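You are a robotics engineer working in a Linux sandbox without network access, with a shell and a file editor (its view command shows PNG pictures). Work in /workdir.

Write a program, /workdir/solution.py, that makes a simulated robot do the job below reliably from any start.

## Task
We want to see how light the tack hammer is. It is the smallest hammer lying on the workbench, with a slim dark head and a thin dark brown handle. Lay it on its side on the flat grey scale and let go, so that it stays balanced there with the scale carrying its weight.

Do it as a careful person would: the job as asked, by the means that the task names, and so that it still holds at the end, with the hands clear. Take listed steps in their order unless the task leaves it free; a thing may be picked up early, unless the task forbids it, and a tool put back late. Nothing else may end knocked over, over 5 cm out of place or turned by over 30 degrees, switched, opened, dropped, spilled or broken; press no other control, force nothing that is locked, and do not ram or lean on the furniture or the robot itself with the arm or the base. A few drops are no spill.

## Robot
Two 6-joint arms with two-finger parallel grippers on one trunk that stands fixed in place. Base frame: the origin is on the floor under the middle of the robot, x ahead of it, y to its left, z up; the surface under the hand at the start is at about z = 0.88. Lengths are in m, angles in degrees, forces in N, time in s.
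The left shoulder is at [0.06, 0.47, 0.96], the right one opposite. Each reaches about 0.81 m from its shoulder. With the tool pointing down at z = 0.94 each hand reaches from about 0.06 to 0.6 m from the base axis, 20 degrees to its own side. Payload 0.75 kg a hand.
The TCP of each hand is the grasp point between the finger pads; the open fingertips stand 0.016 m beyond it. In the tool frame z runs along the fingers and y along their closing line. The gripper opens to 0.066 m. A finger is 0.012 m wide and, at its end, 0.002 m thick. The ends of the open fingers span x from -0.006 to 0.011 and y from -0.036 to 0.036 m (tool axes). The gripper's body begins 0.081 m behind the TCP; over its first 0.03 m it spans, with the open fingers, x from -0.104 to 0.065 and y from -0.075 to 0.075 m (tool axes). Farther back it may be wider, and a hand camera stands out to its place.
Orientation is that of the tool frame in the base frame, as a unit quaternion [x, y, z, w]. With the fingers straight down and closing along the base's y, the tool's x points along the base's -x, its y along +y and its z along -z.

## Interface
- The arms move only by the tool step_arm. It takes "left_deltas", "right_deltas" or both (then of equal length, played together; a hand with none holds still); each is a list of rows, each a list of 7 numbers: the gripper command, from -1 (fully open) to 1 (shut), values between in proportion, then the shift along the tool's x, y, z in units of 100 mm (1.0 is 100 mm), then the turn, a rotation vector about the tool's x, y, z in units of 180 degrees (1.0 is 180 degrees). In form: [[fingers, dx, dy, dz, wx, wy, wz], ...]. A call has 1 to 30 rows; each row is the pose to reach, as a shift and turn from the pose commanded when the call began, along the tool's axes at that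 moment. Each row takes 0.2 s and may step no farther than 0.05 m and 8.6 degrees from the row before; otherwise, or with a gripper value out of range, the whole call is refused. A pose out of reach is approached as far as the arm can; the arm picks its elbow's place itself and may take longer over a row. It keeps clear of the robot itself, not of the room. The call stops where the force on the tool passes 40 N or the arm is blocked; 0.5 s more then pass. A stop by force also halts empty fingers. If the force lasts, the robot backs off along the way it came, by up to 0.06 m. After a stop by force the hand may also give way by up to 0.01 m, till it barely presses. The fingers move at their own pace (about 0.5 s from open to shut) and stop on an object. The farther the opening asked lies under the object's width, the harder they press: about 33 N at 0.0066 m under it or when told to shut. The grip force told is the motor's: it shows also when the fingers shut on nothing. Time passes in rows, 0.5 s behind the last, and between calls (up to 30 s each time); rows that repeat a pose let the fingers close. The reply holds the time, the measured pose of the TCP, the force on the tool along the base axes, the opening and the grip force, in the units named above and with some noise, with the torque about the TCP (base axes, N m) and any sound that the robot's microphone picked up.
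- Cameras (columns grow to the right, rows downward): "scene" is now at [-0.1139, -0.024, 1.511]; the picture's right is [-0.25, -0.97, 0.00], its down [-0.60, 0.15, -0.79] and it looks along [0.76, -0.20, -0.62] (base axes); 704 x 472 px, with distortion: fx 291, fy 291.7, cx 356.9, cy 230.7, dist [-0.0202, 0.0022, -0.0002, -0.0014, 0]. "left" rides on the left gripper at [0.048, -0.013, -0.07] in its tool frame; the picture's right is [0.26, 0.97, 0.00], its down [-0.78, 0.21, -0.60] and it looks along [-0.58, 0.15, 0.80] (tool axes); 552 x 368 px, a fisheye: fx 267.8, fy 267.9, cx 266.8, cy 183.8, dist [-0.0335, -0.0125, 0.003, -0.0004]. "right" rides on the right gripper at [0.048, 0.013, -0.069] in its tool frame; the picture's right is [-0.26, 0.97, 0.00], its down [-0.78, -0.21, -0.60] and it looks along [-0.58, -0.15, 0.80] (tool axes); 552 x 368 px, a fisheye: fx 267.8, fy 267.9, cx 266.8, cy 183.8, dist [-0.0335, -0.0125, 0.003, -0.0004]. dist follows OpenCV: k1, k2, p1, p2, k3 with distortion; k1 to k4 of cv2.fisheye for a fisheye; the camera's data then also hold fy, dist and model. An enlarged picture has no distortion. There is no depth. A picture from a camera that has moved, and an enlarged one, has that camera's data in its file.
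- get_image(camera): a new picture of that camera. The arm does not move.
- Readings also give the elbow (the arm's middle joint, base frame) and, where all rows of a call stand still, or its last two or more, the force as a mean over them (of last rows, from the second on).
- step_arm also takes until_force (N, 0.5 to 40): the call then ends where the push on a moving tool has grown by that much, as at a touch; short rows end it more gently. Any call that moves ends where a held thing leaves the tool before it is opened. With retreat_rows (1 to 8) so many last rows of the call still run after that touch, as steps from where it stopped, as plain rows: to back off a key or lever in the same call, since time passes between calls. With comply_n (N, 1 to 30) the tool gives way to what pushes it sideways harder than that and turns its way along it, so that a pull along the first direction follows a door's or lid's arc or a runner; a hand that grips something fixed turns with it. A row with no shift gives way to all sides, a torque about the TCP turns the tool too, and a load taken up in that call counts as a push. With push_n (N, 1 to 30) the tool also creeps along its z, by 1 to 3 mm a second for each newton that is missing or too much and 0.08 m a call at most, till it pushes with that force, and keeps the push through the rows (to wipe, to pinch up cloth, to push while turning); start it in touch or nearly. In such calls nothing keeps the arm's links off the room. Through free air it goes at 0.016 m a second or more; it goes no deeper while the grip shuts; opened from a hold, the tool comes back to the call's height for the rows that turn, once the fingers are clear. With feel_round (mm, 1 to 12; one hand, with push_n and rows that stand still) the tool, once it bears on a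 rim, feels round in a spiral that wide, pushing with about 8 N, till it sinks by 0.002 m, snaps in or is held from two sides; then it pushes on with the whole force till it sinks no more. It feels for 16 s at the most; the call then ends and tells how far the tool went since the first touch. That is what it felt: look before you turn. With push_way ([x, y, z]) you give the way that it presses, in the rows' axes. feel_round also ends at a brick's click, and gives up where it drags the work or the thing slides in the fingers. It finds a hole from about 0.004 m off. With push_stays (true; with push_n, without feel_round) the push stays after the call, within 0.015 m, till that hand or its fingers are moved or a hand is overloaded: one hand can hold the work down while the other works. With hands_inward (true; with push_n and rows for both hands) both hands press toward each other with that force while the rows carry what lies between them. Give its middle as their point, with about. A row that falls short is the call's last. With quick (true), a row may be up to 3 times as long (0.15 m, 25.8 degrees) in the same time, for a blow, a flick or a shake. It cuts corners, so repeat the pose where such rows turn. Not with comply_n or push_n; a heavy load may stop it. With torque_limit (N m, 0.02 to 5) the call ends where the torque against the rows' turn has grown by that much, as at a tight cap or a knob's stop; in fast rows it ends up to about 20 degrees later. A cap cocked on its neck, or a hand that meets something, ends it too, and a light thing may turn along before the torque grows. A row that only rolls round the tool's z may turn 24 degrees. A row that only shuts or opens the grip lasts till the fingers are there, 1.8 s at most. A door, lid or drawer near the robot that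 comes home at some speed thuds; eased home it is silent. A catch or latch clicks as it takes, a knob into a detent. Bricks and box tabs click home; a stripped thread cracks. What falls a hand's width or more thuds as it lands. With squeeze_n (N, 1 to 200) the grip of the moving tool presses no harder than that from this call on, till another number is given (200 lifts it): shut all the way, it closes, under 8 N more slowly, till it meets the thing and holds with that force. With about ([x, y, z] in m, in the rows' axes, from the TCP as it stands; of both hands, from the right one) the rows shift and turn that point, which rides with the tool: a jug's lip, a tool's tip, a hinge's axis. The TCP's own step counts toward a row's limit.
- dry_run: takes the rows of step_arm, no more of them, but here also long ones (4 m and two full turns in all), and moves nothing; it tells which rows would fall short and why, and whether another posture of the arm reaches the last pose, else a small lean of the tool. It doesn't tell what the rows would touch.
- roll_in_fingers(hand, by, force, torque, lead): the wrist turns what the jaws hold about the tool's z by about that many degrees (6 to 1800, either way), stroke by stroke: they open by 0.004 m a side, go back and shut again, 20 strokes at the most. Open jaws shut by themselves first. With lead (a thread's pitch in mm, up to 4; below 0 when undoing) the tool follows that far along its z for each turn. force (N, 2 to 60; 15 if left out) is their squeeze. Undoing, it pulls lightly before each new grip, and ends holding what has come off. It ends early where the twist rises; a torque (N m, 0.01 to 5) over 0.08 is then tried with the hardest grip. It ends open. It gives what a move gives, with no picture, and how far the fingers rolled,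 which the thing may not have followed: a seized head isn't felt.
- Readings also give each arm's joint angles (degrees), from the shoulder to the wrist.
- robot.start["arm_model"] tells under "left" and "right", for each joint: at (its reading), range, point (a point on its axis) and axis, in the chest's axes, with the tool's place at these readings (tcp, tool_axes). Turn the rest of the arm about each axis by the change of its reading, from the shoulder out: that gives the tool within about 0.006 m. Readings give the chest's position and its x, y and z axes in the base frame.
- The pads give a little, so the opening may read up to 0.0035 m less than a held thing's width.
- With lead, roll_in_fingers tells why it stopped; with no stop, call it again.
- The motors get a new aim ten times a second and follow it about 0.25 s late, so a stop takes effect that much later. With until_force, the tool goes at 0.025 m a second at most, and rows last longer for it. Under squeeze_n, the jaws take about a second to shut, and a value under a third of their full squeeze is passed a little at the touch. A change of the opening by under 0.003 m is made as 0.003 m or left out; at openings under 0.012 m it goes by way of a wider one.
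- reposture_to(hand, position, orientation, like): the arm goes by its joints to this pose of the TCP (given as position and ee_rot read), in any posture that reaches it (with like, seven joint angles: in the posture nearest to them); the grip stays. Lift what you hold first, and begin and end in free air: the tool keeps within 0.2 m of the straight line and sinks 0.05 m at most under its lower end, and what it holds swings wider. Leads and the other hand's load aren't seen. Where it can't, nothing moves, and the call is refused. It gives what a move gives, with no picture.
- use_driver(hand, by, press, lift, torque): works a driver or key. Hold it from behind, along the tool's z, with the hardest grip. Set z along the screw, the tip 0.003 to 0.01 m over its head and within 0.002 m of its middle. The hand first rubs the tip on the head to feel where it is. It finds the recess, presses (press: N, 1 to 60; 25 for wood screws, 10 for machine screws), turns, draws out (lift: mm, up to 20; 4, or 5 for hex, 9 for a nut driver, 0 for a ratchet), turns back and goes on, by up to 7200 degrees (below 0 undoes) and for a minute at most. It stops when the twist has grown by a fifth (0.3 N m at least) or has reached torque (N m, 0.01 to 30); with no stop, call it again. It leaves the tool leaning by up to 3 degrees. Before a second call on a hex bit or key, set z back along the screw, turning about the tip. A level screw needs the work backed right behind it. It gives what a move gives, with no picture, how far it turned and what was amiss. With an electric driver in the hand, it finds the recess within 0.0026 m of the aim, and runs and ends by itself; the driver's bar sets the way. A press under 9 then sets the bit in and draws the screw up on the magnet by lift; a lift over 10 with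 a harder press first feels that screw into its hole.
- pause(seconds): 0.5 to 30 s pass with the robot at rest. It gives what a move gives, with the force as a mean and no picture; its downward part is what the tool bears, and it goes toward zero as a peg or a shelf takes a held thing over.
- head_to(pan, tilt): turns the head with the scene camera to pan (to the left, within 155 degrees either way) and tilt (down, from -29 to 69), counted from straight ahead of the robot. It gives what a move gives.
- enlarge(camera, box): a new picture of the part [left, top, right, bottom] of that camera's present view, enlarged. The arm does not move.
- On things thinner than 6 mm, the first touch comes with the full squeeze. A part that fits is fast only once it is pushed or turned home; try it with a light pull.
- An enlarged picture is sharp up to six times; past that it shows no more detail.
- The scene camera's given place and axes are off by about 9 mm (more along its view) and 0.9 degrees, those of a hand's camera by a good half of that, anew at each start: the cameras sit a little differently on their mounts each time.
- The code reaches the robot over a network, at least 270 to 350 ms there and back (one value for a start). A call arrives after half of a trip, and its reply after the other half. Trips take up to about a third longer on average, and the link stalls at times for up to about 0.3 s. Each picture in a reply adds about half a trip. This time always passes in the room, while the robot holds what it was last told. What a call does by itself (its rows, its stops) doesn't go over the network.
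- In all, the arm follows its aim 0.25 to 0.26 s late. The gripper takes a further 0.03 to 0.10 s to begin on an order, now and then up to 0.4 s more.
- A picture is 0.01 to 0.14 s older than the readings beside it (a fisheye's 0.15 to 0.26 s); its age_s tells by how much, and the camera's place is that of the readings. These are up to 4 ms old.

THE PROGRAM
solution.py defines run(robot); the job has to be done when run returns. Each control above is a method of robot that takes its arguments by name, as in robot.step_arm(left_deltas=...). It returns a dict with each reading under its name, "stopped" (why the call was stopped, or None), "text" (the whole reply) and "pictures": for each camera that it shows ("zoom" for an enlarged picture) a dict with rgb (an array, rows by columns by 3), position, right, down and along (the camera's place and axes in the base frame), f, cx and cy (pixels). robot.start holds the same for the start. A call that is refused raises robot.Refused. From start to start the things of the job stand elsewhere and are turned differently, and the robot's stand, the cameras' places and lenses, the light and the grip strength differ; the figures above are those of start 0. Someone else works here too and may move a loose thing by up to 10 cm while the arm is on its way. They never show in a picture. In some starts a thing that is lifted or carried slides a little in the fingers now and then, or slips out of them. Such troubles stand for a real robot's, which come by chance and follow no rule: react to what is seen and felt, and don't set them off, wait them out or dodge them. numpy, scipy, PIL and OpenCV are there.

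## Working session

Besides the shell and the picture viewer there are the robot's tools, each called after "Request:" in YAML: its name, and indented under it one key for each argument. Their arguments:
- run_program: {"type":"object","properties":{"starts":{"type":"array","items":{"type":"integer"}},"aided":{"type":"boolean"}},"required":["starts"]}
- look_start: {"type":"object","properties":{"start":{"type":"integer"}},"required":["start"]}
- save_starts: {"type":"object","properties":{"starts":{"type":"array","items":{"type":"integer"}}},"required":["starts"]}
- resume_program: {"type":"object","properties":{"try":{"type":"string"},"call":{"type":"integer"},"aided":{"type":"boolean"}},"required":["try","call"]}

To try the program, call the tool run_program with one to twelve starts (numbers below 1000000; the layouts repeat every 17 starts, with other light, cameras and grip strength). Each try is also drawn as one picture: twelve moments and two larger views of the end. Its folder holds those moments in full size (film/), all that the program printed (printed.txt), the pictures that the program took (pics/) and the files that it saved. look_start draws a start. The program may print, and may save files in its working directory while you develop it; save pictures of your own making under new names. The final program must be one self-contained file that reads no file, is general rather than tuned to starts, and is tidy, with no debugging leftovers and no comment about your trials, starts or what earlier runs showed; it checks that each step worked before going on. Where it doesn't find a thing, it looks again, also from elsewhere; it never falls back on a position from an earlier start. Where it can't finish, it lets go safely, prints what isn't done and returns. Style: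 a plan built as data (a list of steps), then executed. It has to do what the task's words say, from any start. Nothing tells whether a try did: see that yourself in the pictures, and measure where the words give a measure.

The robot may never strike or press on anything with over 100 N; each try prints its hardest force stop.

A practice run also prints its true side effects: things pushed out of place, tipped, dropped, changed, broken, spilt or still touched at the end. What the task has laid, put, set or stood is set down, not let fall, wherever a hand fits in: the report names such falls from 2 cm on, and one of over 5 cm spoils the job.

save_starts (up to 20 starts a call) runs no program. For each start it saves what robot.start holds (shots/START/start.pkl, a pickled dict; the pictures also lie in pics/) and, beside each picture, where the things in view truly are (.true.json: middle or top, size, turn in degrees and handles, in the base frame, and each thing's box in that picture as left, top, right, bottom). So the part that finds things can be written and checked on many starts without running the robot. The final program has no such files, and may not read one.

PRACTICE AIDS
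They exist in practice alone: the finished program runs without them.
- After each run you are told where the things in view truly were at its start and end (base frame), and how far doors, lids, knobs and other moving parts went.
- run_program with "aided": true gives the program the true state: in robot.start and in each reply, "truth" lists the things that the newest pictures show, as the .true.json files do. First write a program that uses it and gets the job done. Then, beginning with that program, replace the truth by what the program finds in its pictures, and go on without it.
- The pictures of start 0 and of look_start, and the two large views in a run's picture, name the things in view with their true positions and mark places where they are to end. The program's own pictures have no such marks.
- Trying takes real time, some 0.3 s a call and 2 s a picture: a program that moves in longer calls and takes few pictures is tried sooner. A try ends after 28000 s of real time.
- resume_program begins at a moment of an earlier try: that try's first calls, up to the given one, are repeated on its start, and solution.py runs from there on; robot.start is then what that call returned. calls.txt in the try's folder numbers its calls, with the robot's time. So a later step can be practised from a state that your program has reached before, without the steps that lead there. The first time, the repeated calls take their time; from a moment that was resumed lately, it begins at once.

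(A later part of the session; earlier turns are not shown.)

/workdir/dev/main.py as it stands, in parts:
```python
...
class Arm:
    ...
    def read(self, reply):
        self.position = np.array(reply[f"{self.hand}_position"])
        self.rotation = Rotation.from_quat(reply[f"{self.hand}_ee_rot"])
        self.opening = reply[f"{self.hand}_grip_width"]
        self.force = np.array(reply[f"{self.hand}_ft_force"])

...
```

```bash
cd /workdir && wc -l dev/main.py && ls dev && cat dev/main.py | head -420
```

```text
786 dev/main.py
base.py
cam.py
cmd.py
e1.py
e2.py
hook_drop.py
hook_fake.py
hook_fake2.py
hook_fake3.py
hook_fake4.py
hook_film.py
main.py
main_v1.py
t_block.py
t_bright.py
t_chk.py
t_chk2.py
t_dip.py
t_dip2.py
t_false.py
t_hand.py
t_open.py
t_photo.py
t_place.py
t_plan.py
t_plan2.py
t_scale.py
t_touch.py
t_vision.py
trace.py
wrap.py
"""Lay the tack hammer on its side on the bench scale.

Each round builds a plan (a list of steps) from what is known and executes it:
survey the bench, take the hammer, or lay it down. If the hand that takes the
hammer reaches no good place on the scale, it lays the hammer on free bench for
the other hand. A step that fails ends its round, and the next one plans afresh.

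A pose on the bench is (x, y, heading in radians). The hammer's pose is the
middle of its head, heading along the handle. The scale's pose is the middle of
its top, heading toward the display.
"""
import itertools
from typing import NamedTuple

import cv2
import numpy as np
from scipy import ndimage, optimize
from scipy.spatial.transform import Rotation

# The things, in metres and in their own axes.
BENCH_Z = 0.88
SCALE_HEIGHT = 0.018
SCALE_Z = BENCH_Z + SCALE_HEIGHT
SCALE_HALF = (0.11, 0.085)
DISPLAY_AT, DISPLAY_HALF = (0.083, 0.0), (0.013, 0.031)
BUTTON_AT, BUTTON_RADIUS = (0.086, 0.055), 0.011
HEAD_HALF = (0.011, 0.0425)
HANDLE_END = 0.233
HANDLE_WIDTHS = (0.012, 0.029)
WIDEST_NECK = 0.0186
HAMMER_AXIS_HEIGHT = 0.01
BALANCE_POINT = [(0.04, 0.0)]
HAMMER_MIDDLE = [(0.111, 0.0)]
HEAD_OUTLINE = np.array([(u, v) for u in (-0.011, 0.011) for v in np.linspace(-0.0425, 0.0425, 5)])
HANDLE_OUTLINE = np.array([(u, v) for u in np.linspace(0.03, HANDLE_END, 12) for v in (-0.012, 0.012)])
OUTLINE = np.vstack([HEAD_OUTLINE, HANDLE_OUTLINE])
HEAVY_END = np.vstack([HEAD_OUTLINE, BALANCE_POINT])

# The robot and its ways.
SIDES = {"left": 1, "right": -1}
WORK_AREA = ((0.14, -0.48), (0.84, 0.44))
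PARKS = ((0.28, 0.42, 1.08), (0.26, 0.56, 1.12))
HEAD_AIMS = ((0, 48), (20, 40), (-20, 54))
FULL_OPENING = 0.066
RELEASE_OPENING = 0.05
TIP_HEIGHT = 0.019
LOOK_OFFSETS = ((0.04, 0.0, -0.11), (0.025, 0.0, -0.06))
CARRY_HEIGHT = 0.045
TOUCH_STEP = 0.003
MAX_ROUNDS = 45
MAX_TROUBLES = 10


class Trouble(Exception):
    """A step did not work."""


# ---------------------------------------------------------------- geometry

def wrap(angle):
    return (angle + np.pi) % (2 * np.pi) - np.pi


def to_world(poses, points):
    """Base coordinates (..., n, 2) of n points given in the axes of poses (..., 3)."""
    x, y, heading = np.moveaxis(np.asarray(poses, float)[..., None, :], -1, 0)
    u, v = np.asarray(points, float).T
    cos, sin = np.cos(heading), np.sin(heading)
    return np.stack([x + cos * u - sin * v, y + sin * u + cos * v], -1)


def to_local(pose, points):
    """Points of the base frame in the axes of one pose."""
    cos, sin = np.cos(pose[2]), np.sin(pose[2])
    return (points - pose[:2]) @ np.array([[cos, -sin], [sin, cos]])


def lattice(*axes):
    """All combinations of the axes' values, one per row."""
    return np.stack(np.meshgrid(*axes, indexing="ij"), -1).reshape(-1, len(axes))


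def box_distance(points, half, centre=(0.0, 0.0)):
    """Signed distance of points from a rectangle, below zero inside it."""
    beyond = np.abs(points - np.asarray(centre)) - half
    return np.linalg.norm(np.maximum(beyond, 0), axis=-1) + np.minimum(beyond.max(-1), 0)


def head_distance(points):
    return box_distance(points, HEAD_HALF)


def handle_distance(points):
    half_width = np.interp(points[..., 0], (0.03, 0.15), (0.0085, 0.0125))
    return np.maximum(np.abs(points[..., 1]) - half_width,
                      np.abs(points[..., 0] - HANDLE_END / 2) - HANDLE_END / 2)


def scale_distance(points):
    corner = 0.018
    return box_distance(points, np.subtract(SCALE_HALF, corner)) - corner


def button_margin(scale, poses, outline):
    """How far an outline at these poses lies from the tare button."""
    points = to_local(scale, to_world(poses, outline))
    return np.linalg.norm(points - BUTTON_AT, axis=-1).min(-1) - BUTTON_RADIUS


def margin_inside(scale, poses, outline):
    """How far all of an outline at these poses lies inside the scale's edge."""
    return -scale_distance(to_local(scale, to_world(poses, outline))).max(-1)


def margin_outside(scale, poses, outline):
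    """How far all of an outline at these poses lies outside the scale's edge."""
    return scale_distance(to_local(scale, to_world(poses, outline))).min(-1)


def surfaces_under(scale, hammer, outline):
    """The heights, lowest first, at which a part of the hammer may find its support."""
    gap = margin_outside(scale, hammer, outline)
    return np.array([BENCH_Z, SCALE_Z])[[gap > -0.012, gap < 0.012]]


def between(poses, spacing):
    """Poses along a chain, so close that no part of the hammer moves farther than spacing."""
    chain = [poses[0]]
    for start, end in zip(poses[:-1], poses[1:]):
        travel = np.linalg.norm(end[:2] - start[:2]) + HANDLE_END * abs(end[2] - start[2])
        chain.extend(np.linspace(start, end, int(travel / spacing) + 2)[1:])
    return np.array(chain)


def tool_rotation(heading, tilt=0.0, lean=0.0):
    """Fingers down astride a handle, tilted toward its end and leaning round it (degrees)."""
    turn = Rotation.from_euler("ZXY", [np.degrees(heading), lean, -tilt], degrees=True)
    return turn * Rotation.from_quat([0, 1, 0, 0])


# ------------------------------------------------------------------ seeing

def project(picture, points):
    """Pixels at which a picture shows points of the base frame."""
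    axes = np.array([picture["right"], picture["down"], picture["along"]])
    x, y, z = np.moveaxis((np.asarray(points) - picture["position"]) @ axes.T, -1, 0)
    k = picture.get("dist")
    if picture.get("model") == "fisheye":
        radius = np.hypot(x, y) + 1e-12
        angle = np.arctan2(radius, z)
        gain = angle * np.polyval([*k[::-1], 1], angle ** 2) / radius
        u, v = x * gain, y * gain
    else:
        u, v = x / z, y / z
        if k is not None:
            r2 = u * u + v * v
            gain = np.polyval([k[4], k[1], k[0], 1], r2)
            u, v = (u * gain + 2 * k[2] * u * v + k[3] * (r2 + 2 * u * u),
                    v * gain + 2 * k[3] * u * v + k[2] * (r2 + 2 * v * v))
    return np.stack([picture["f"] * u + picture["cx"],
                     picture.get("fy", picture["f"]) * v + picture["cy"]], -1)


def colours_at(picture, points, z):
    """Colours (rows, columns, 3) of a grid of points at height z; black outside the picture."""
    pixels = project(picture, np.dstack([points, np.full(points.shape[:2], z)]))
    return cv2.remap(np.asarray(picture["rgb"], np.float32), pixels.astype(np.float32), None,
                     cv2.INTER_LINEAR)


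def ramp(values, zero_at, one_at):
    return np.clip((values - zero_at) / (one_at - zero_at), 0, 1)


def hammer_template(length):
    """Points, and weights for two parts: a marked head and handle, each in an unmarked ring."""
    points = lattice(np.arange(-0.03, length, 0.002), np.arange(-0.06, 0.061, 0.002))
    head, handle = head_distance(points), handle_distance(points)
    ring = np.abs(np.minimum(head, handle) - 0.008) < 0.006
    front = points[:, 0] < 0.022
    parts = ((head < -0.001, ring & front), ((handle < -0.001) & ~front, ring & ~front))
    weights = np.array([inside / inside.sum() - around / around.sum() for inside, around in parts])
    return points[weights.any(0)], weights[:, weights.any(0)]


def scale_template():
    """Points, and weights for a marked top with a soft edge that forgives a little error in size."""
    points = lattice(np.arange(-0.14, 0.141, 0.002), np.arange(-0.116, 0.117, 0.002))
    depth = -scale_distance(points) / 0.01
    edge = depth * np.exp(-depth ** 2 / 2)
    inner, outer, top = np.maximum(edge, 0), np.minimum(edge, 0), depth > 0
    return points, np.array([inner / inner.sum() - outer / outer.sum() + 0.5 * top / top.sum()]) / 1.25


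WHOLE_HAMMER = hammer_template(0.26)
HAMMER_FRONT = hammer_template(0.14)
SCALE_TOP = scale_template()
GOOD_FIT = 0.43


class TopView:
    """A picture redrawn as a map of a level plane, its colours relative to the bench's wood."""
    CELL = 0.002

    def __init__(self, picture, z, area=WORK_AREA):
        self.origin = np.array(area[0])
        xs, ys = (np.arange(low, high, self.CELL) for low, high in zip(*area))
        self.points = lattice(xs, ys).reshape(len(xs), len(ys), 2)
        colours = colours_at(picture, self.points, z)
        red, green, blue = np.moveaxis(np.log(cv2.GaussianBlur(colours, (0, 0), 0.8) + 4), -1, 0)
        wood = green >= np.percentile(green, 90) - 0.7
        wood &= red - blue >= np.percentile((red - blue)[wood], 75) - 0.2
        overexposed = wood & (red > np.log(250))
        red = np.where(overexposed, np.maximum(red, green + np.percentile((red - green)[wood], 60)), red)
        self.light, self.red, self.warmth, self.yellow = (
            feature - np.median(feature[wood])
            for feature in (green, red - green, red - blue, 2 * green - red - blue))

    def sample(self, layer, points):
        cells = np.moveaxis((points - self.origin) / self.CELL, -1, 0)
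        return ndimage.map_coordinates(layer, cells, order=1)

    def match(self, layer, points, weights):
        """The weighted sum of a layer at points round each of its cells."""
        cells = np.round(points / self.CELL).astype(int)
        corner = cells.min(0)
        kernel = np.zeros(cells.max(0) - corner + 1, np.float32)
        np.add.at(kernel, tuple((cells - corner).T), weights)
        return cv2.filter2D(layer.astype(np.float32), -1, kernel, anchor=(int(-corner[1]), int(-corner[0])),
                            borderType=cv2.BORDER_CONSTANT)

    def fit(self, layers, template, headings):
        """The pose at which a template's parts match their layers best, and its worst part's score."""
        points, weights = template
        parts = list(zip(layers, weights))

        def peak(heading):
            turned = to_world((0, 0, heading), points)
            total = sum(self.match(layer, turned, part) for layer, part in parts)
            return total.max(), *self.points[np.unravel_index(total.argmax(), total.shape)], heading

        def scores(pose):
            return [part @ self.sample(layer, to_world(pose, points)) for layer, part in parts]

        rough = np.array(max(map(peak, headings))[1:])
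        simplex = rough + np.vstack([np.zeros(3), np.diag([0.003, 0.003, 0.03])])
        best = optimize.minimize(lambda pose: -sum(scores(pose)), rough, method="Nelder-Mead",
                                 options={"initial_simplex": simplex, "xatol": 2e-4, "fatol": 1e-4}).x
        return np.array([*best[:2], wrap(best[2])]), min(scores(best))

    def hammer_layers(self):
        """Where slim dark steel shows, and where dark red-brown wood does."""
        disc = cv2.getStructuringElement(cv2.MORPH_ELLIPSE, (35, 35))
        darkness = cv2.morphologyEx(self.light, cv2.MORPH_BLACKHAT, disc)
        steel = ramp(darkness, 0.25, 0.55) * ramp(self.red, 0.14, 0.08)
        brown = ramp(self.red, 0.03, 0.09) * ramp(self.red, 0.35, 0.25) * ramp(self.light, -0.12, -0.3)
        return steel, brown

    def grey_layer(self):
        """+1/2 for light grey, -1/2 for wood, 0 where something dark is in the way."""
        return (ramp(self.warmth, -0.12, -0.28) - 0.5) * ramp(self.light, -0.5, -0.3)

    def dark_spot(self, place):
        """How much darker than all round it a button-sized spot near the place is."""
        centres = place + lattice(*[np.arange(-0.008, 0.0081, 0.002)] * 2)[:, None]
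        angles = np.radians(np.arange(0, 360, 15))
        circle = BUTTON_RADIUS * np.column_stack([np.cos(angles), np.sin(angles)])
        spot, ring = (self.sample(self.light, centres + size * circle) for size in (0.6, 1.5))
        return max(0.0, np.max(ring.min(-1) - spot.mean(-1)))

    def bare_bench(self, smoothing):
        light, red, warmth, yellow = (cv2.GaussianBlur(layer, (0, 0), smoothing)
                                      for layer in (self.light, self.red, self.warmth, self.yellow))
        return (light > -0.5) & (red < 0.06) & (np.abs(warmth) < 0.15) & (yellow < 0.04)


def find_hammer(picture):
    """The hammer's pose in a picture of the whole work area, or None."""
    view = TopView(picture, BENCH_Z + HAMMER_AXIS_HEIGHT)
    pose, score = view.fit(view.hammer_layers(), WHOLE_HAMMER, np.radians(np.arange(0, 360, 4)))
    return pose if score > GOOD_FIT else None


def find_hammer_near(picture, expected, surfaces):
    """The hammer's pose close to where it is expected, on one of the surfaces, or None."""
    middle = to_world(expected, [(0.05, 0.0)])[0]
    headings = expected[2] + np.radians(np.arange(-32, 33, 4))
    views = [TopView(picture, z + HAMMER_AXIS_HEIGHT, (middle - 0.18, middle + 0.18)) for z in surfaces]
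    pose, score = max((view.fit(view.hammer_layers(), HAMMER_FRONT, headings) for view in views),
                      key=lambda fit: fit[1])
    return pose if score > GOOD_FIT else None


def hammer_has_left(earlier, picture, hammer, surface):
    """Whether bare bench shows where the hammer lay earlier. The arm may hide most of that place."""
    before, now = (TopView(shot, surface + HAMMER_AXIS_HEIGHT) for shot in (earlier, picture))
    spine = np.vstack([lattice([0.0], np.arange(-0.032, 0.033, 0.004)),
                       lattice(np.arange(0.004, HANDLE_END - 0.008, 0.004), [0.0])])
    covered = ndimage.binary_erosion(~before.bare_bench(smoothing=0.5))
    cleared = covered & now.bare_bench(smoothing=0.5) & (now.light > -0.3)
    return now.sample(cleared.astype(float), to_world(hammer, spine)).sum() > 2


def find_scale(picture, earlier=None):
    """The scale's pose, or None. With its button hidden it faces as it did earlier."""
    view, low_view = TopView(picture, SCALE_Z), TopView(picture, BENCH_Z + SCALE_HEIGHT / 4)
    top_without_walls = np.minimum(view.grey_layer(), low_view.grey_layer())
    pose, score = view.fit([top_without_walls], SCALE_TOP, np.radians(np.arange(0, 180, 4)))
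    if score < GOOD_FIT:
        return None
    both_ways = np.array([pose, (*pose[:2], wrap(pose[2] + np.pi))])
    votes = [view.dark_spot(to_world(way, [BUTTON_AT])[0]) for way in both_ways]
    if np.ptp(votes) > 0.2:
        return both_ways[np.argmax(votes)]
    if earlier is None:
        return None
    return both_ways[np.abs(wrap(both_ways[:, 2] - earlier[2])).argmin()]


def display_shows_weight(picture, scale):
    """Whether the display's figures are wider than a lone zero with its unit."""
    across, along = np.arange(-0.008, 0.0081, 0.0005), np.arange(-0.027, 0.0271, 0.0005)
    points = to_world(scale, lattice(across, along) + DISPLAY_AT).reshape(len(across), len(along), 2)
    green = colours_at(picture, points, SCALE_Z)[..., 1]
    inked = along[(green < 0.65 * np.percentile(green, 85)).mean(0) > 0.1]
    return inked.size > 0 and np.ptp(inked) > 0.036


class Room:
    """How far each place is from the bench's edge and from all things but hammer and scale."""

    def __init__(self, picture, hammer, scale):
        self.view = TopView(picture, BENCH_Z + HAMMER_AXIS_HEIGHT)
        at_hammer = to_local(hammer, self.view.points)
        free = (self.view.bare_bench(smoothing=2.0)
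                | (np.minimum(head_distance(at_hammer), handle_distance(at_hammer)) < 0.018)
                | (scale_distance(to_local(scale, self.view.points)) < 0.02))
        taken = ndimage.binary_opening(~free, np.ones((5, 5)))
        self.distance = ndimage.distance_transform_edt(~taken) * TopView.CELL

    def around(self, poses, outline):
        return self.view.sample(self.distance, to_world(poses, outline)).min(-1)


# ---------------------------------------------------------------- planning

class Grip(NamedTuple):
    """A way to hold the handle: with which hand, how far from the head, at which angles."""
    hand: str
    along: float
    tilt: float
    lean: float

    def cost(self):
        """Best is near the balance point, with the wrist set back a little."""
        return 100 * (self.along - 0.04) + ((self.tilt - 20) / 20) ** 2 + abs(self.lean) / 5

    def tool_pose(self, hammer, z):
        point = to_world(hammer, [(self.along, 0.0)])[0]
        return np.array([*point, z]), tool_rotation(hammer[2], self.tilt, self.lean)

    def fingers(self):
        """The strip that the open fingertips sweep, in the hammer's axes."""
        return lattice([self.along - 0.005, self.along + 0.015], np.linspace(-0.036, 0.036, 5))


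GRIPS = [Grip(*choice) for choice in itertools.product(
    SIDES, (0.04, 0.048), (-15, 0, 10, 20, 25, 30, 35), (0, -8, 8))]


class Move(NamedTuple):
    """Where the hammer is taken next, with which grip and by which poses."""
    cost: float
    grip: Grip
    path: np.ndarray
    onto_scale: bool


def shortfall(margin, wanted, least=-np.inf):
    """A cost that is 0 at the wanted margin, 1 a centimetre under it, infinite under the least."""
    return np.where(margin < least, np.inf, (np.maximum(wanted - margin, 0) / 0.01) ** 2)


class Planner:
    """Chooses the next move of the hammer for the bench as it was last seen."""
    RELAY_COST = 3.0
    MISS_COST = 3.0

    def __init__(self, arms, hammer, scale, room):
        self.arms, self.hammer, self.scale, self.room = arms, hammer, scale, room

    def reach_cost(self, grip, poses, height, least=0.012):
        """An arm near full stretch holds its height badly, so it keeps some length to spare."""
        arm = self.arms[grip.hand]
        forward, left, up = -arm.hand_length * tool_rotation(0, grip.tilt, grip.lean).apply([0, 0, 1])
        wrist = to_world(poses + arm.offset, [(grip.along + forward, left)])[..., 0, :] - arm.shoulder[:2]
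        rise = BENCH_Z + TIP_HEIGHT + height + up - arm.shoulder[2]
        spare = arm.length - np.hypot(np.linalg.norm(wrist, axis=-1), rise)
        roll = np.abs(poses[..., 2] - np.arctan2(wrist[..., 1], wrist[..., 0]))
        return np.where(roll > np.radians(150), np.inf, 0.5 * shortfall(spare, 0.05, least) + 0.2 * roll ** 2)

    def pick_cost(self, grip, missed):
        """The fingers keep off the button and the scale's edge, and off places where they missed."""
        fingers = grip.fingers()
        off_edge = abs(margin_outside(self.scale, self.hammer, fingers))
        return float(grip.cost() + 0.5 * self.reach_cost(grip, self.hammer, 0.025, least=0.003)
                     + 3 * shortfall(button_margin(self.scale, self.hammer, fingers), 0.02)
                     + shortfall(off_edge, 0.01)
                     + self.MISS_COST * sum(grip.along == miss.along for miss in missed))

    def scale_places(self):
        """Poses on the scale and their costs: central, off the button and display, clear of things."""
        offsets = np.arange(-0.09, 0.091, 0.0075)
        grid = lattice(offsets, offsets, np.radians(np.arange(-150, 151, 7.5)))
        poses = np.column_stack([to_world(self.scale, grid[:, :2]), grid[:, 2]])
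        outline = to_local(self.scale, to_world(poses, OUTLINE))
        off_centre = to_local(self.scale, to_world(poses, [(0.055, 0.0)]))[:, 0]
        costs = (shortfall(margin_inside(self.scale, poses, HEAD_OUTLINE), 0.028, 0.012)
                 + shortfall(margin_inside(self.scale, poses, HAMMER_MIDDLE), 0.028, 0.01)
                 + shortfall(button_margin(self.scale, poses, OUTLINE), 0.045, 0.025)
```

```bash
cd /workdir && sed -n 420,790p dev/main.py; echo ------; cat dev/wrap.py; echo -----; cat dev/hook_fake4.py
```

```text
                 + shortfall(button_margin(self.scale, poses, OUTLINE), 0.045, 0.025)
                 + shortfall(self.room.around(poses, HANDLE_OUTLINE), 0.045, 0.02)
                 + 0.5 * shortfall(box_distance(outline, DISPLAY_HALF, DISPLAY_AT).min(-1), 0.018)
                 + (np.linalg.norm(off_centre, axis=-1) / 0.025) ** 2)
        return poses[np.isfinite(costs)], costs[np.isfinite(costs)]

    def bench_places(self):
        """Poses on free bench and their costs."""
        poses = lattice(np.arange(0.22, 0.56, 0.015), np.arange(-0.3, 0.301, 0.015),
                        np.radians(np.arange(-90, 91, 15)))
        costs = (0.3 * shortfall(self.room.around(poses, HEAD_OUTLINE), 0.09, 0.055)
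                 + shortfall(self.room.around(poses, HANDLE_OUTLINE), 0.045, 0.02)
                 + shortfall(margin_outside(self.scale, poses, OUTLINE), 0.045, 0.02)
                 + 2 * np.linalg.norm(poses[:, :2] - self.hammer[:2], axis=-1))
        return poses[np.isfinite(costs)], costs[np.isfinite(costs)]

    def route(self, grip, goal):
        """The cost of the cheapest path to the goal through one pose on the way, and that path."""
        routes = []
        for shifted, turned, back in itertools.product((0.5, 0, 1), (0.5, 0, 1), (0, 0.04, 0.08, -0.04)):
            via = self.hammer + (goal - self.hammer) * (shifted, shifted, turned) - (back, 0, 0)
            path = between([self.hammer, via, goal], 0.03)
            costs = (shortfall(self.room.around(path, OUTLINE), 0.03)
                     + 0.2 * shortfall(self.room.around(path, HEAD_OUTLINE), 0.06)
                     + 0.2 * shortfall(button_margin(self.scale, path, HEAD_OUTLINE), 0.02)
                     + 0.1 * shortfall(button_margin(self.scale, path, HANDLE_OUTLINE), 0.01)
                     + 0.1 * self.reach_cost(grip, path, CARRY_HEIGHT, least=-np.inf) + 0.05)
            routes.append((0.2 * costs[1:].sum(), path))
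        return min(routes, key=lambda route: route[0])

    def best_move(self, grips, poses, costs, onto_scale):
        """The cheapest move to one of the poses with one of the grips (a dict of their costs)."""
        choices = []
        for grip, grip_cost in grips.items():
            totals = grip_cost + costs + self.reach_cost(grip, poses, CARRY_HEIGHT)
            choices += [(totals[i], grip, poses[i]) for i in np.argsort(totals)[:8] if np.isfinite(totals[i])]
        moves = []
        for total, grip, goal in sorted(choices, key=lambda choice: choice[0])[:10]:
            route_cost, path = self.route(grip, goal)
            moves.append(Move(total + route_cost, grip, path, onto_scale))
        return min(moves, key=lambda move: move.cost, default=None)

    def next_move(self, held=None, missed=()):
        """Straight onto the scale, or to a place from which a new grip does that better, or None."""
        grips = {held: 0.0} if held else {grip: self.pick_cost(grip, missed) for grip in GRIPS}
        on_scale, scale_costs = self.scale_places()
        on_bench, bench_costs = self.bench_places()
        onward = np.full(len(on_bench), np.inf)
        for grip in GRIPS:
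            laying = np.min(scale_costs + self.reach_cost(grip, on_scale, CARRY_HEIGHT), initial=np.inf)
            taking = grip.cost() + self.reach_cost(grip, on_bench, 0.025, least=0.025)
            onward = np.minimum(onward, taking + laying)
        moves = [self.best_move(grips, on_scale, scale_costs, True),
                 self.best_move(grips, on_bench, bench_costs + onward + self.RELAY_COST, False)]
        return min(filter(None, moves), key=lambda move: move.cost, default=None)


# ------------------------------------------------------------------ moving

class Arm:
    """One arm. Its joints are soft and sticky, so every move starts from the measured pose.

    The offset is what has to be added to a pose seen by the scene camera to get
    the pose at which this arm finds the thing.
    """

    def __init__(self, robot, hand):
        self.robot, self.hand = robot, hand
        model = robot.start["arm_model"][hand]
        shoulder, elbow, wrist = np.array(model["point"])[[1, 3, 5]]
        self.shoulder = shoulder + robot.start["chest position"]
        self.length = np.linalg.norm(elbow - shoulder) + np.linalg.norm(wrist - elbow)
        self.hand_length = np.linalg.norm(model["tcp"] - wrist)
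        self.offset = np.zeros(3)
        self.fingers = -1.0
        self.read(robot.start)

    def read(self, reply):
        self.position = np.array(reply[f"{self.hand}_position"])
        self.rotation = Rotation.from_quat(reply[f"{self.hand}_ee_rot"])
        self.opening = reply[f"{self.hand}_grip_width"]
        self.force = np.array(reply[f"{self.hand}_ft_force"])

    def holds_handle(self):
        return HANDLE_WIDTHS[0] < self.opening < HANDLE_WIDTHS[1]

    def sag_toward(self, position, rotation):
        """How far the hand will sink: drawn back after a stretch, the elbow yields before the shoulder."""
        now, then = ((tcp - axes.apply([0, 0, self.hand_length]) - self.shoulder)[:2]
                     for tcp, axes in ((self.position, self.rotation), (position, rotation)))
        drawn_back = np.linalg.norm(now) - np.linalg.norm(then)
        drag = -self.force[:2] @ now / np.linalg.norm(now)
        return 0.018 * ramp(drawn_back, 0.0, 0.01) * ramp(drag, 0, 20)

    def send(self, rows):
        rows = [[self.fingers, *map(float, row)] for row in rows]
        reply = self.robot.step_arm(**{f"{self.hand}_deltas": rows})
        self.read(reply)
        if reply["stopped"]:
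            raise Trouble(reply["stopped"])

    def move(self, position, rotation=None, stride=0.03):
        """One straight move toward a pose; without a rotation the hand doesn't turn."""
        back = self.rotation.inv()
        shift = back.apply(position - self.position)
        turn = np.zeros(3) if rotation is None else (back * rotation).as_rotvec(degrees=True)
        count = int(max(np.linalg.norm(shift) / stride, np.linalg.norm(turn) / (200 * stride))) + 1
        whole = np.concatenate([shift / 0.1, turn / 180])
        self.send([whole * row / count for row in range(1, min(count, 30) + 1)])

    def go(self, position, rotation=None, tolerance=0.005, stride=0.03):
        """Moves, and corrects what is left, until the hand is at the pose."""
        for _ in range(5):
            self.move(position, rotation, stride)
            miss = np.linalg.norm(position - self.position)
            if miss < tolerance:
                return
        if miss > tolerance + 0.012:
            raise Trouble(f"the {self.hand} hand stays {miss * 1000:.0f} mm off its aim")

    def set_opening(self, width):
        self.fingers = 1 - 2 * width / FULL_OPENING
        self.send(np.zeros((3, 6)))

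    def rise_to(self, z):
        for _ in range(5):
            if self.position[2] > z - 0.007:
                return
            self.move(np.array([*self.position[:2], z]), stride=0.01)
        raise Trouble(f"the {self.hand} hand doesn't rise")

    def touch_down(self, expected):
        """Sinks in small steps until the hand no longer follows; returns its height there.

        Friction also holds the hand for a while, so a standstill counts only under
        a clear load, or near the expected height if it lasts or the load has grown.
        """
        heights = [self.position[2]]
        while heights[-1] > expected - 0.02 and len(heights) < 60:
            self.move(self.position - (0, 0, TOUCH_STEP))
            height = self.position[2]
            steps_standing = sum(earlier < height + TOUCH_STEP / 2 for earlier in heights)
            arrived = height < min(expected + 0.012, heights[0] - 0.005)
            loaded = self.force[2] > (9 if arrived else 15)
            if (loaded and steps_standing >= 2) or (arrived and steps_standing >= 5):
                return height
            heights.append(height)
        raise Trouble(f"the {self.hand} hand felt no surface")

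    def ease_off(self):
        """Takes the pressure back until the fingertips just leave the surface."""
        pressed = self.position[2]
        for _ in range(15):
            self.move(self.position + (0, 0, TOUCH_STEP))
            if self.position[2] > pressed + 0.0005:
                return

    def park(self, place):
        """Lets go, rises clear of what lies on the bench and leaves the scene camera's view."""
        spot = np.multiply(place, (1, SIDES[self.hand], 1))
        if self.fingers > 0:
            self.set_opening(RELEASE_OPENING)
        self.rise_to(SCALE_Z + TIP_HEIGHT + 0.04)
        if self.position[2] < BENCH_Z + 0.12:
            self.move(self.position + self.rotation.apply([0.04, 0, -0.06]))
        if np.linalg.norm(spot - self.position) > 0.03:
            self.go(spot, tool_rotation(0), tolerance=0.02, stride=0.035)


# ----------------------------------------------------------------- the job

class Hold(NamedTuple):
    """The hammer in a hand: the grip, where it was taken, and the hand's height on the bench."""
    grip: Grip
    taken_from: np.ndarray
    bench_level: float


class Job:
    """What is known about the bench and the hands, and the steps that a plan is made of."""

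    def __init__(self, robot):
        self.robot = robot
        self.arms = {hand: Arm(robot, hand) for hand in SIDES}
        self.scene = self.overview = self.hammer = self.scale = self.room = self.hold = None
        self.missed = []
        self.scale_in_view = self.laid = self.done = False

    @property
    def holder(self):
        return self.arms[self.hold.grip.hand]

    # Plans

    def plan(self):
        """The steps of the next round, each as its name and its arguments."""
        if self.hammer is None:
            return [("survey",), ("check_result",)]
        planner = Planner(self.arms, self.hammer, self.scale, self.room)
        if self.hold is None:
            move = planner.next_move(missed=self.missed)
            if move is None:
                return [("fail", "no hand can take the hammer to the scale")]
            return [("sight", move.grip), ("grasp", move.grip)]
        move = planner.next_move(held=self.hold.grip) if self.scale_in_view else None
        if move is None:
            return self.plan_to_put_back()
        return [("lift",), ("carry", move.path), ("check_scale",), ("set_down", move.onto_scale)]

    def plan_to_put_back(self):
        path = between([self.hammer, self.hold.taken_from], 0.03)
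        return [("lift",), ("carry", path), ("set_down", False)]

    def execute(self, steps):
        """Runs steps until one fails; returns whether all of them worked."""
        try:
            for name, *arguments in steps:
                getattr(self, name)(*arguments)
        except (Trouble, self.robot.Refused) as trouble:
            print(trouble)
            return False
        return True

    # Looking

    def enlarged(self, area):
        corners = [(x, y, BENCH_Z) for x, y in lattice(*zip(*area))]
        pixels = np.clip(project(self.scene, corners), 0, self.scene["rgb"].shape[1::-1])
        box = [int(value) for value in (*pixels.min(0), *pixels.max(0))]
        return self.robot.enlarge(camera="scene", box=box)["pictures"]["zoom"]

    def clear_view(self, place=PARKS[0]):
        for arm in sorted(self.arms.values(), key=lambda arm: arm.position[2]):
            arm.park(place)

    def survey(self):
        """Finds hammer and scale, if need be with the head aimed and the arms parked elsewhere."""
        for place, (pan, tilt) in itertools.product(PARKS, HEAD_AIMS):
            self.clear_view(place)
            self.robot.head_to(pan=pan, tilt=tilt)
            self.scene = self.robot.get_image(camera="scene")["pictures"]["scene"]
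            self.overview = picture = self.enlarged(WORK_AREA)
            hammer, scale = find_hammer(picture), find_scale(picture, self.scale)
            if hammer is not None and scale is not None:
                hammer = find_hammer_near(picture, hammer, surfaces_under(scale, hammer, HEAVY_END))
            if hammer is not None and scale is not None:
                self.hammer, self.scale, self.room = hammer, scale, Room(picture, hammer, scale)
                self.scale_in_view = True
                return
        raise Trouble(f"the {'hammer' if hammer is None else 'scale'} is not to be seen")

    def check_result(self):
        """Done if the hammer was set down, lies well inside the scale and touches nothing else."""
        if not self.laid:
            return
        self.laid = False
        self.done = (margin_inside(self.scale, self.hammer, HEAD_OUTLINE) > 0.002
                     and margin_inside(self.scale, self.hammer, HAMMER_MIDDLE) > 0.005
                     and button_margin(self.scale, self.hammer, OUTLINE) > 0.004
                     and self.room.around(self.hammer, HANDLE_OUTLINE) > 0.008)
        if not self.done:
            raise Trouble("the hammer doesn't lie well on the scale yet")
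        close_up = self.enlarged((self.scale[:2] - 0.15, self.scale[:2] + 0.15))
        if not display_shows_weight(close_up, self.scale):
            print("no weight could be made out on the display")

    def check_scale(self):
        """The scale has to be where the plan took it to be."""
        scale = find_scale(self.enlarged(WORK_AREA), self.scale)
        if scale is None:
            self.scale_in_view = False
            raise Trouble("the scale is not to be seen past the arm")
        corners = lattice(*[(-half, half) for half in SCALE_HALF])
        if np.linalg.norm(to_world(scale, corners) - to_world(self.scale, corners), axis=-1).max() > 0.015:
            self.scale = scale
            raise Trouble("the scale has moved")

    # Handling

    def sight(self, grip):
        """Closes in on the hammer, measuring with the hand's camera where it lies for this arm."""
        arm = self.arms[grip.hand]
        surfaces = surfaces_under(self.scale, self.hammer, HEAVY_END)
        seen = self.hammer + arm.offset
        arm.set_opening(FULL_OPENING)
        for back in LOOK_OFFSETS:
            position, rotation = grip.tool_pose(seen, surfaces[-1] + TIP_HEIGHT)
            arm.go(position + rotation.apply(back), rotation, tolerance=0.01)
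            self.robot.pause(seconds=0.5)
            picture = self.robot.get_image(camera=grip.hand)["pictures"][grip.hand]
            seen = find_hammer_near(picture, seen, surfaces)
            if (seen is None or np.linalg.norm(seen[:2] - self.hammer[:2]) > 0.07
                    or hammer_has_left(self.overview, self.enlarged(WORK_AREA), self.hammer, surfaces[0])):
                raise Trouble("the hammer is no longer where it was seen")
        arm.offset = np.array([*(seen - self.hammer)[:2], wrap(seen[2] - self.hammer[2])])

    def grasp(self, grip):
        """Feels for the surface with the open fingers astride the handle, then shuts them."""
        arm = self.arms[grip.hand]
        surfaces = surfaces_under(self.scale, self.hammer, grip.fingers())
        for height in (0.04, 0.025):
            pose = grip.tool_pose(self.hammer + arm.offset, surfaces[-1] + TIP_HEIGHT + height)
            arm.go(*pose, tolerance=0.006, stride=0.015)
        touched = arm.touch_down(surfaces[0] + TIP_HEIGHT)
        surface = surfaces[np.abs(surfaces + TIP_HEIGHT - touched).argmin()]
        if touched < surface + TIP_HEIGHT + 0.014:
            arm.move(arm.position + (0, 0, 2 * TOUCH_STEP))
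            arm.set_opening(0.0)
        if not arm.holds_handle() or arm.opening > WIDEST_NECK:
            self.missed.append(grip)
            raise Trouble("the fingers missed the handle's neck")
        self.hold = Hold(grip, self.hammer, touched - (surface - BENCH_Z))

    def check_hold(self):
        if not self.holder.holds_handle():
            raise Trouble("the handle has left the fingers")

    def lift(self):
        self.holder.rise_to(self.hold.bench_level + CARRY_HEIGHT - 0.003)
        self.check_hold()

    def carry(self, path):
        """Carries low and in short moves, each of which corrects the height."""
        arm, height = self.holder, self.hold.bench_level + CARRY_HEIGHT
        for pose in path[1:]:
            position, rotation = self.hold.grip.tool_pose(pose + arm.offset, height)
            arm.move(position + (0, 0, arm.sag_toward(position, rotation)), rotation, stride=0.015)
            self.hammer = pose
            self.check_hold()
        if np.linalg.norm((position - arm.position)[:2]) > 0.007:
            arm.go(position, rotation, tolerance=0.008, stride=0.015)

    def set_down(self, onto_scale):
        """Lowers the hammer until it is felt to rest, and only then lets go."""
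        self.holder.touch_down(self.hold.bench_level + (SCALE_HEIGHT if onto_scale else 0.0))
        self.holder.ease_off()
        self.check_hold()
        self.holder.set_opening(RELEASE_OPENING)
        self.hold, self.hammer, self.laid = None, None, onto_scale

    # Failing

    def fail(self, reason):
        raise Trouble(reason)

    def take_stock(self):
        """After a failed step: keeps a hammer that is still held, otherwise looks afresh."""
        if self.hold is None or not self.holder.holds_handle():
            self.hold = self.hammer = None


def run(robot):
    job = Job(robot)
    troubles = 0
    for _ in range(MAX_ROUNDS):
        if job.done or troubles == MAX_TROUBLES:
            break
        if not job.execute(job.plan()):
            troubles += 1
            job.take_stock()
    if job.done:
        print("done: the tack hammer lies on the scale")
        return
    if job.hold:
        job.execute(job.plan_to_put_back())
    job.execute([("clear_view",)])
    print("not done: the tack hammer is not confirmed to lie on the scale")
------


import pickle as _pk
class _Rec:
    def __init__(s, r):
        s._r = r; s.start = r.start; s.Refused = r.Refused; s.log = [('start', {}, r.start)]
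    def __getattr__(s, n):
        f = getattr(s._r, n)
        def g(**k):
            rep = f(**k); s.log.append((n, k, rep)); return rep
        return g
_run = run
_HOOK = globals().get('_HOOK')
def run(robot):
    rec = _Rec(robot)
    _exec = Job.execute
    def execute(self, steps):
        for st in steps:
            off = self.holder.offset if self.hold else self.arms[st[1].hand].offset if st[0] == 'grasp' else np.zeros(3)
            rec.log.append(('step', {'name': st[0], 'args': [tuple(a) if isinstance(a, tuple) else a for a in st[1:]], 'hammer': self.hammer, 'scale': self.scale, 'offset': off, 'table_z': self.hold.bench_level if self.hold else 0.0}, {}))
            if not _exec(self, [st]): return False
            if _HOOK: _HOOK(self, st)
        return True
    Job.execute = execute
    try:
        _run(rec)
    finally:
        Job.execute = _exec
        _pk.dump(rec.log, open('log.pkl', 'wb'))
-----


_state = {'n': 0, 'rng': None}
def _HOOK(job, step):
    if _state['rng'] is None:
        _state['rng'] = np.random.default_rng(int(abs(job.robot.start['left_position'][0]) * 1e4))
    rng = _state['rng']
    if _state['n'] == 0 and step[0] == 'sight':
        d = np.array([rng.uniform(0.03, 0.1), 0, 0]); job.hammer = job.hammer + d; print('FAKE hammer along', d.round(3)); _state['n'] += 1
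    if step[0] == 'grasp': print(step[1], job.holder.opening)
```

```bash
cd /workdir && cat dev/main.py dev/hook_fake4.py dev/wrap.py > solution.py && awk 'length > 110 {print FILENAME": "FNR": "length}' dev/main.py; python - <<'E'
import ast,re
src=open('/workdir/dev/main.py').read()
t=ast.parse(src)
names=set()
for n in ast.walk(t):
    if isinstance(n,(ast.FunctionDef,ast.ClassDef)): names.add(n.name)
    if isinstance(n,ast.Name) and isinstance(n.ctx,ast.Store): names.add(n.id)
    if isinstance(n,ast.Attribute) and isinstance(n.ctx,ast.Store): names.add(n.attr)
for n in sorted(names):
    if len(re.findall(r'\b'+re.escape(n)+r'\b',src))<2: print('once:',n)
E
python -m pyflakes dev/main.py 2>&1 | head
```

```text
once: run
python3.13: No module named pyflakes
```

Request:
run_program:
  starts: [246,251]

```text
start 246: the program ran to its end; ended at 182 s after 153 calls; force stops 0; side effects: none; picture: runs/015_start246/film.png
truly, at the start (base frame, m): tack hammer middle [0.542, 0.173, 0.89], turned -90.0 degrees; bench scale middle [0.397, 0.005, 0.889], turned -85.0 degrees; bench scale tare button middle [0.317, -0.058, 0.899], slid to -0.0 (shut 0.0, open 0.002); measuring tool drawer middle [0.479, 0.24, 0.746], slid to 0.0 (shut 0.0, open 0.36); finishing tool drawer middle [0.479, -0.26, 0.746], slid to 0.0 (shut 0.0, open 0.36)
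truly, at the end (base frame, m): tack hammer middle [0.411, -0.07, 0.907], turned -174.0 degrees; bench scale middle [0.4, -0.011, 0.889], turned -82.0 degrees; oil dish middle [0.395, -0.465, 0.894], turned -90.0 degrees; sanding block middle [0.305, -0.56, 0.895], turned -78.0 degrees; steel bench block middle [0.485, -0.58, 0.892], turned -84.0 degrees; vice jaw middle [0.235, -0.75, 0.949], slid to 0.0 (shut 0.0, open 0.08); vice screw bar middle [0.16, -0.75, 0.926], turned to 0.0 degrees (shut 0.0, open 200.0); bench scale tare button middle [0.323, -0.078, 0.899], slid to -0.0 (shut 0.0, open 0.002); finishing tool drawer middle [0.479, -0.26, 0.746], slid to 0.0 (shut 0.0, open 0.36); measuring tool drawer middle [0.479, 0.24, 0.746], slid to 0.0 (shut 0.0, open 0.36); pine block middle [0.56, -0.73, 0.924], turned -94.0 degrees
truly, parts that move: bench scale tare button slides from 0 (shut) to 2 (open) mm: -0 at the start, -0 to -0 on the way, -0 at the end; measuring tool drawer slides from 0 (shut) to 360 (open) mm: 0 at the start, 0 to 0 on the way, 0 at the end; finishing tool drawer slides from 0 (shut) to 360 (open) mm: 0 at the start, 0 to 0 on the way, 0 at the end; vice jaw slides from 0 (shut) to 80 (open) mm: 0 at the start, 0 to 0 on the way, 0 at the end; vice screw bar turns from 0 (shut) to 200 (open) degrees: 0 at the start, 0 to 0 on the way, 0 at the end
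FAKE hammer along [0.031 0.    0.   ]
Grip(hand='left', along=0.04, tilt=20, lean=0) 0.0178
the scale has moved
the hammer doesn't lie well on the scale yet
Grip(hand='left', along=0.04, tilt=20, lean=0) 0.0169
done: the tack hammer lies on the scale

start 251: the program ran to its end; ended at 208 s after 165 calls; force stops 0; side effects: none; picture: runs/015_start251/film.png
truly, at the start (base frame, m): tack hammer middle [0.542, 0.123, 0.89], turned -90.0 degrees; bench scale middle [0.441, -0.03, 0.889], turned -86.0 degrees; bench scale tare button middle [0.359, -0.091, 0.899], slid to -0.0 (shut 0.0, open 0.002); measuring tool drawer middle [0.479, 0.19, 0.746], slid to 0.0 (shut 0.0, open 0.36); half-driven nail middle [0.77, 0.27, 0.97], turned -90.0 degrees; started spike middle [0.77, 0.11, 0.991], turned -90.0 degrees; tall nail middle [0.77, 0.35, 0.982], turned -90.0 degrees
truly, at the end (base frame, m): tack hammer middle [0.504, -0.087, 0.907], turned -130.0 degrees; bench scale middle [0.443, -0.041, 0.889], turned -84.0 degrees; oil dish middle [0.395, -0.515, 0.894], turned -90.0 degrees; sanding block middle [0.305, -0.61, 0.895], turned -78.0 degrees; steel bench block middle [0.485, -0.63, 0.892], turned -84.0 degrees; bench scale tare button middle [0.363, -0.105, 0.899], slid to -0.0 (shut 0.0, open 0.002); vice jaw middle [0.235, -0.8, 0.949], slid to 0.0 (shut 0.0, open 0.08); finishing tool drawer middle [0.479, -0.31, 0.746], slid to 0.0 (shut 0.0, open 0.36); vice screw bar middle [0.16, -0.8, 0.926], turned to 0.0 degrees (shut 0.0, open 200.0); tack tray middle [0.56, 0.7, 0.891], turned -90.0 degrees
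truly, parts that move: bench scale tare button slides from 0 (shut) to 2 (open) mm: -0 at the start, -0 to -0 on the way, -0 at the end; measuring tool drawer slides from 0 (shut) to 360 (open) mm: 0 at the start, 0 to 0 on the way, 0 at the end; finishing tool drawer slides from 0 (shut) to 360 (open) mm: 0 at the start, 0 to 0 on the way, 0 at the end; vice jaw slides from 0 (shut) to 80 (open) mm: 0 at the start, 0 to 0 on the way, 0 at the end; vice screw bar turns from 0 (shut) to 200 (open) degrees: 0 at the start, 0 to 0 on the way, 0 at the end
FAKE hammer along [0.041 0.    0.   ]
Grip(hand='left', along=0.04, tilt=30, lean=0) 0.018
the hammer doesn't lie well on the scale yet
the hammer is no longer where it was seen
Grip(hand='left', along=0.04, tilt=35, lean=0) 0.0171
done: the tack hammer lies on the scale
```

```bash
cd /workdir && cp dev/main.py solution.py && md5sum solution.py && grep -n "open(\|pickle\|truth\|FAKE" solution.py; ls runs | sed 's/.*start//' | sort -n | uniq | tr '\n' ' '
```

```text
28345c417ce088e25ed8858d28c88ded  solution.py
0 1 2 6 7 8 9 10 11 13 14 15 16 100 101 102 103 104 105 106 107 108 109 110 111 112 113 114 115 116 200 201 202 203 204 205 206 207 208 211 212 213 214 215 216 217 219 222 223 226 227 228 229 230 235 239 241 246 247 251 252 253 256 257 262 263 264 268 269 270 
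```

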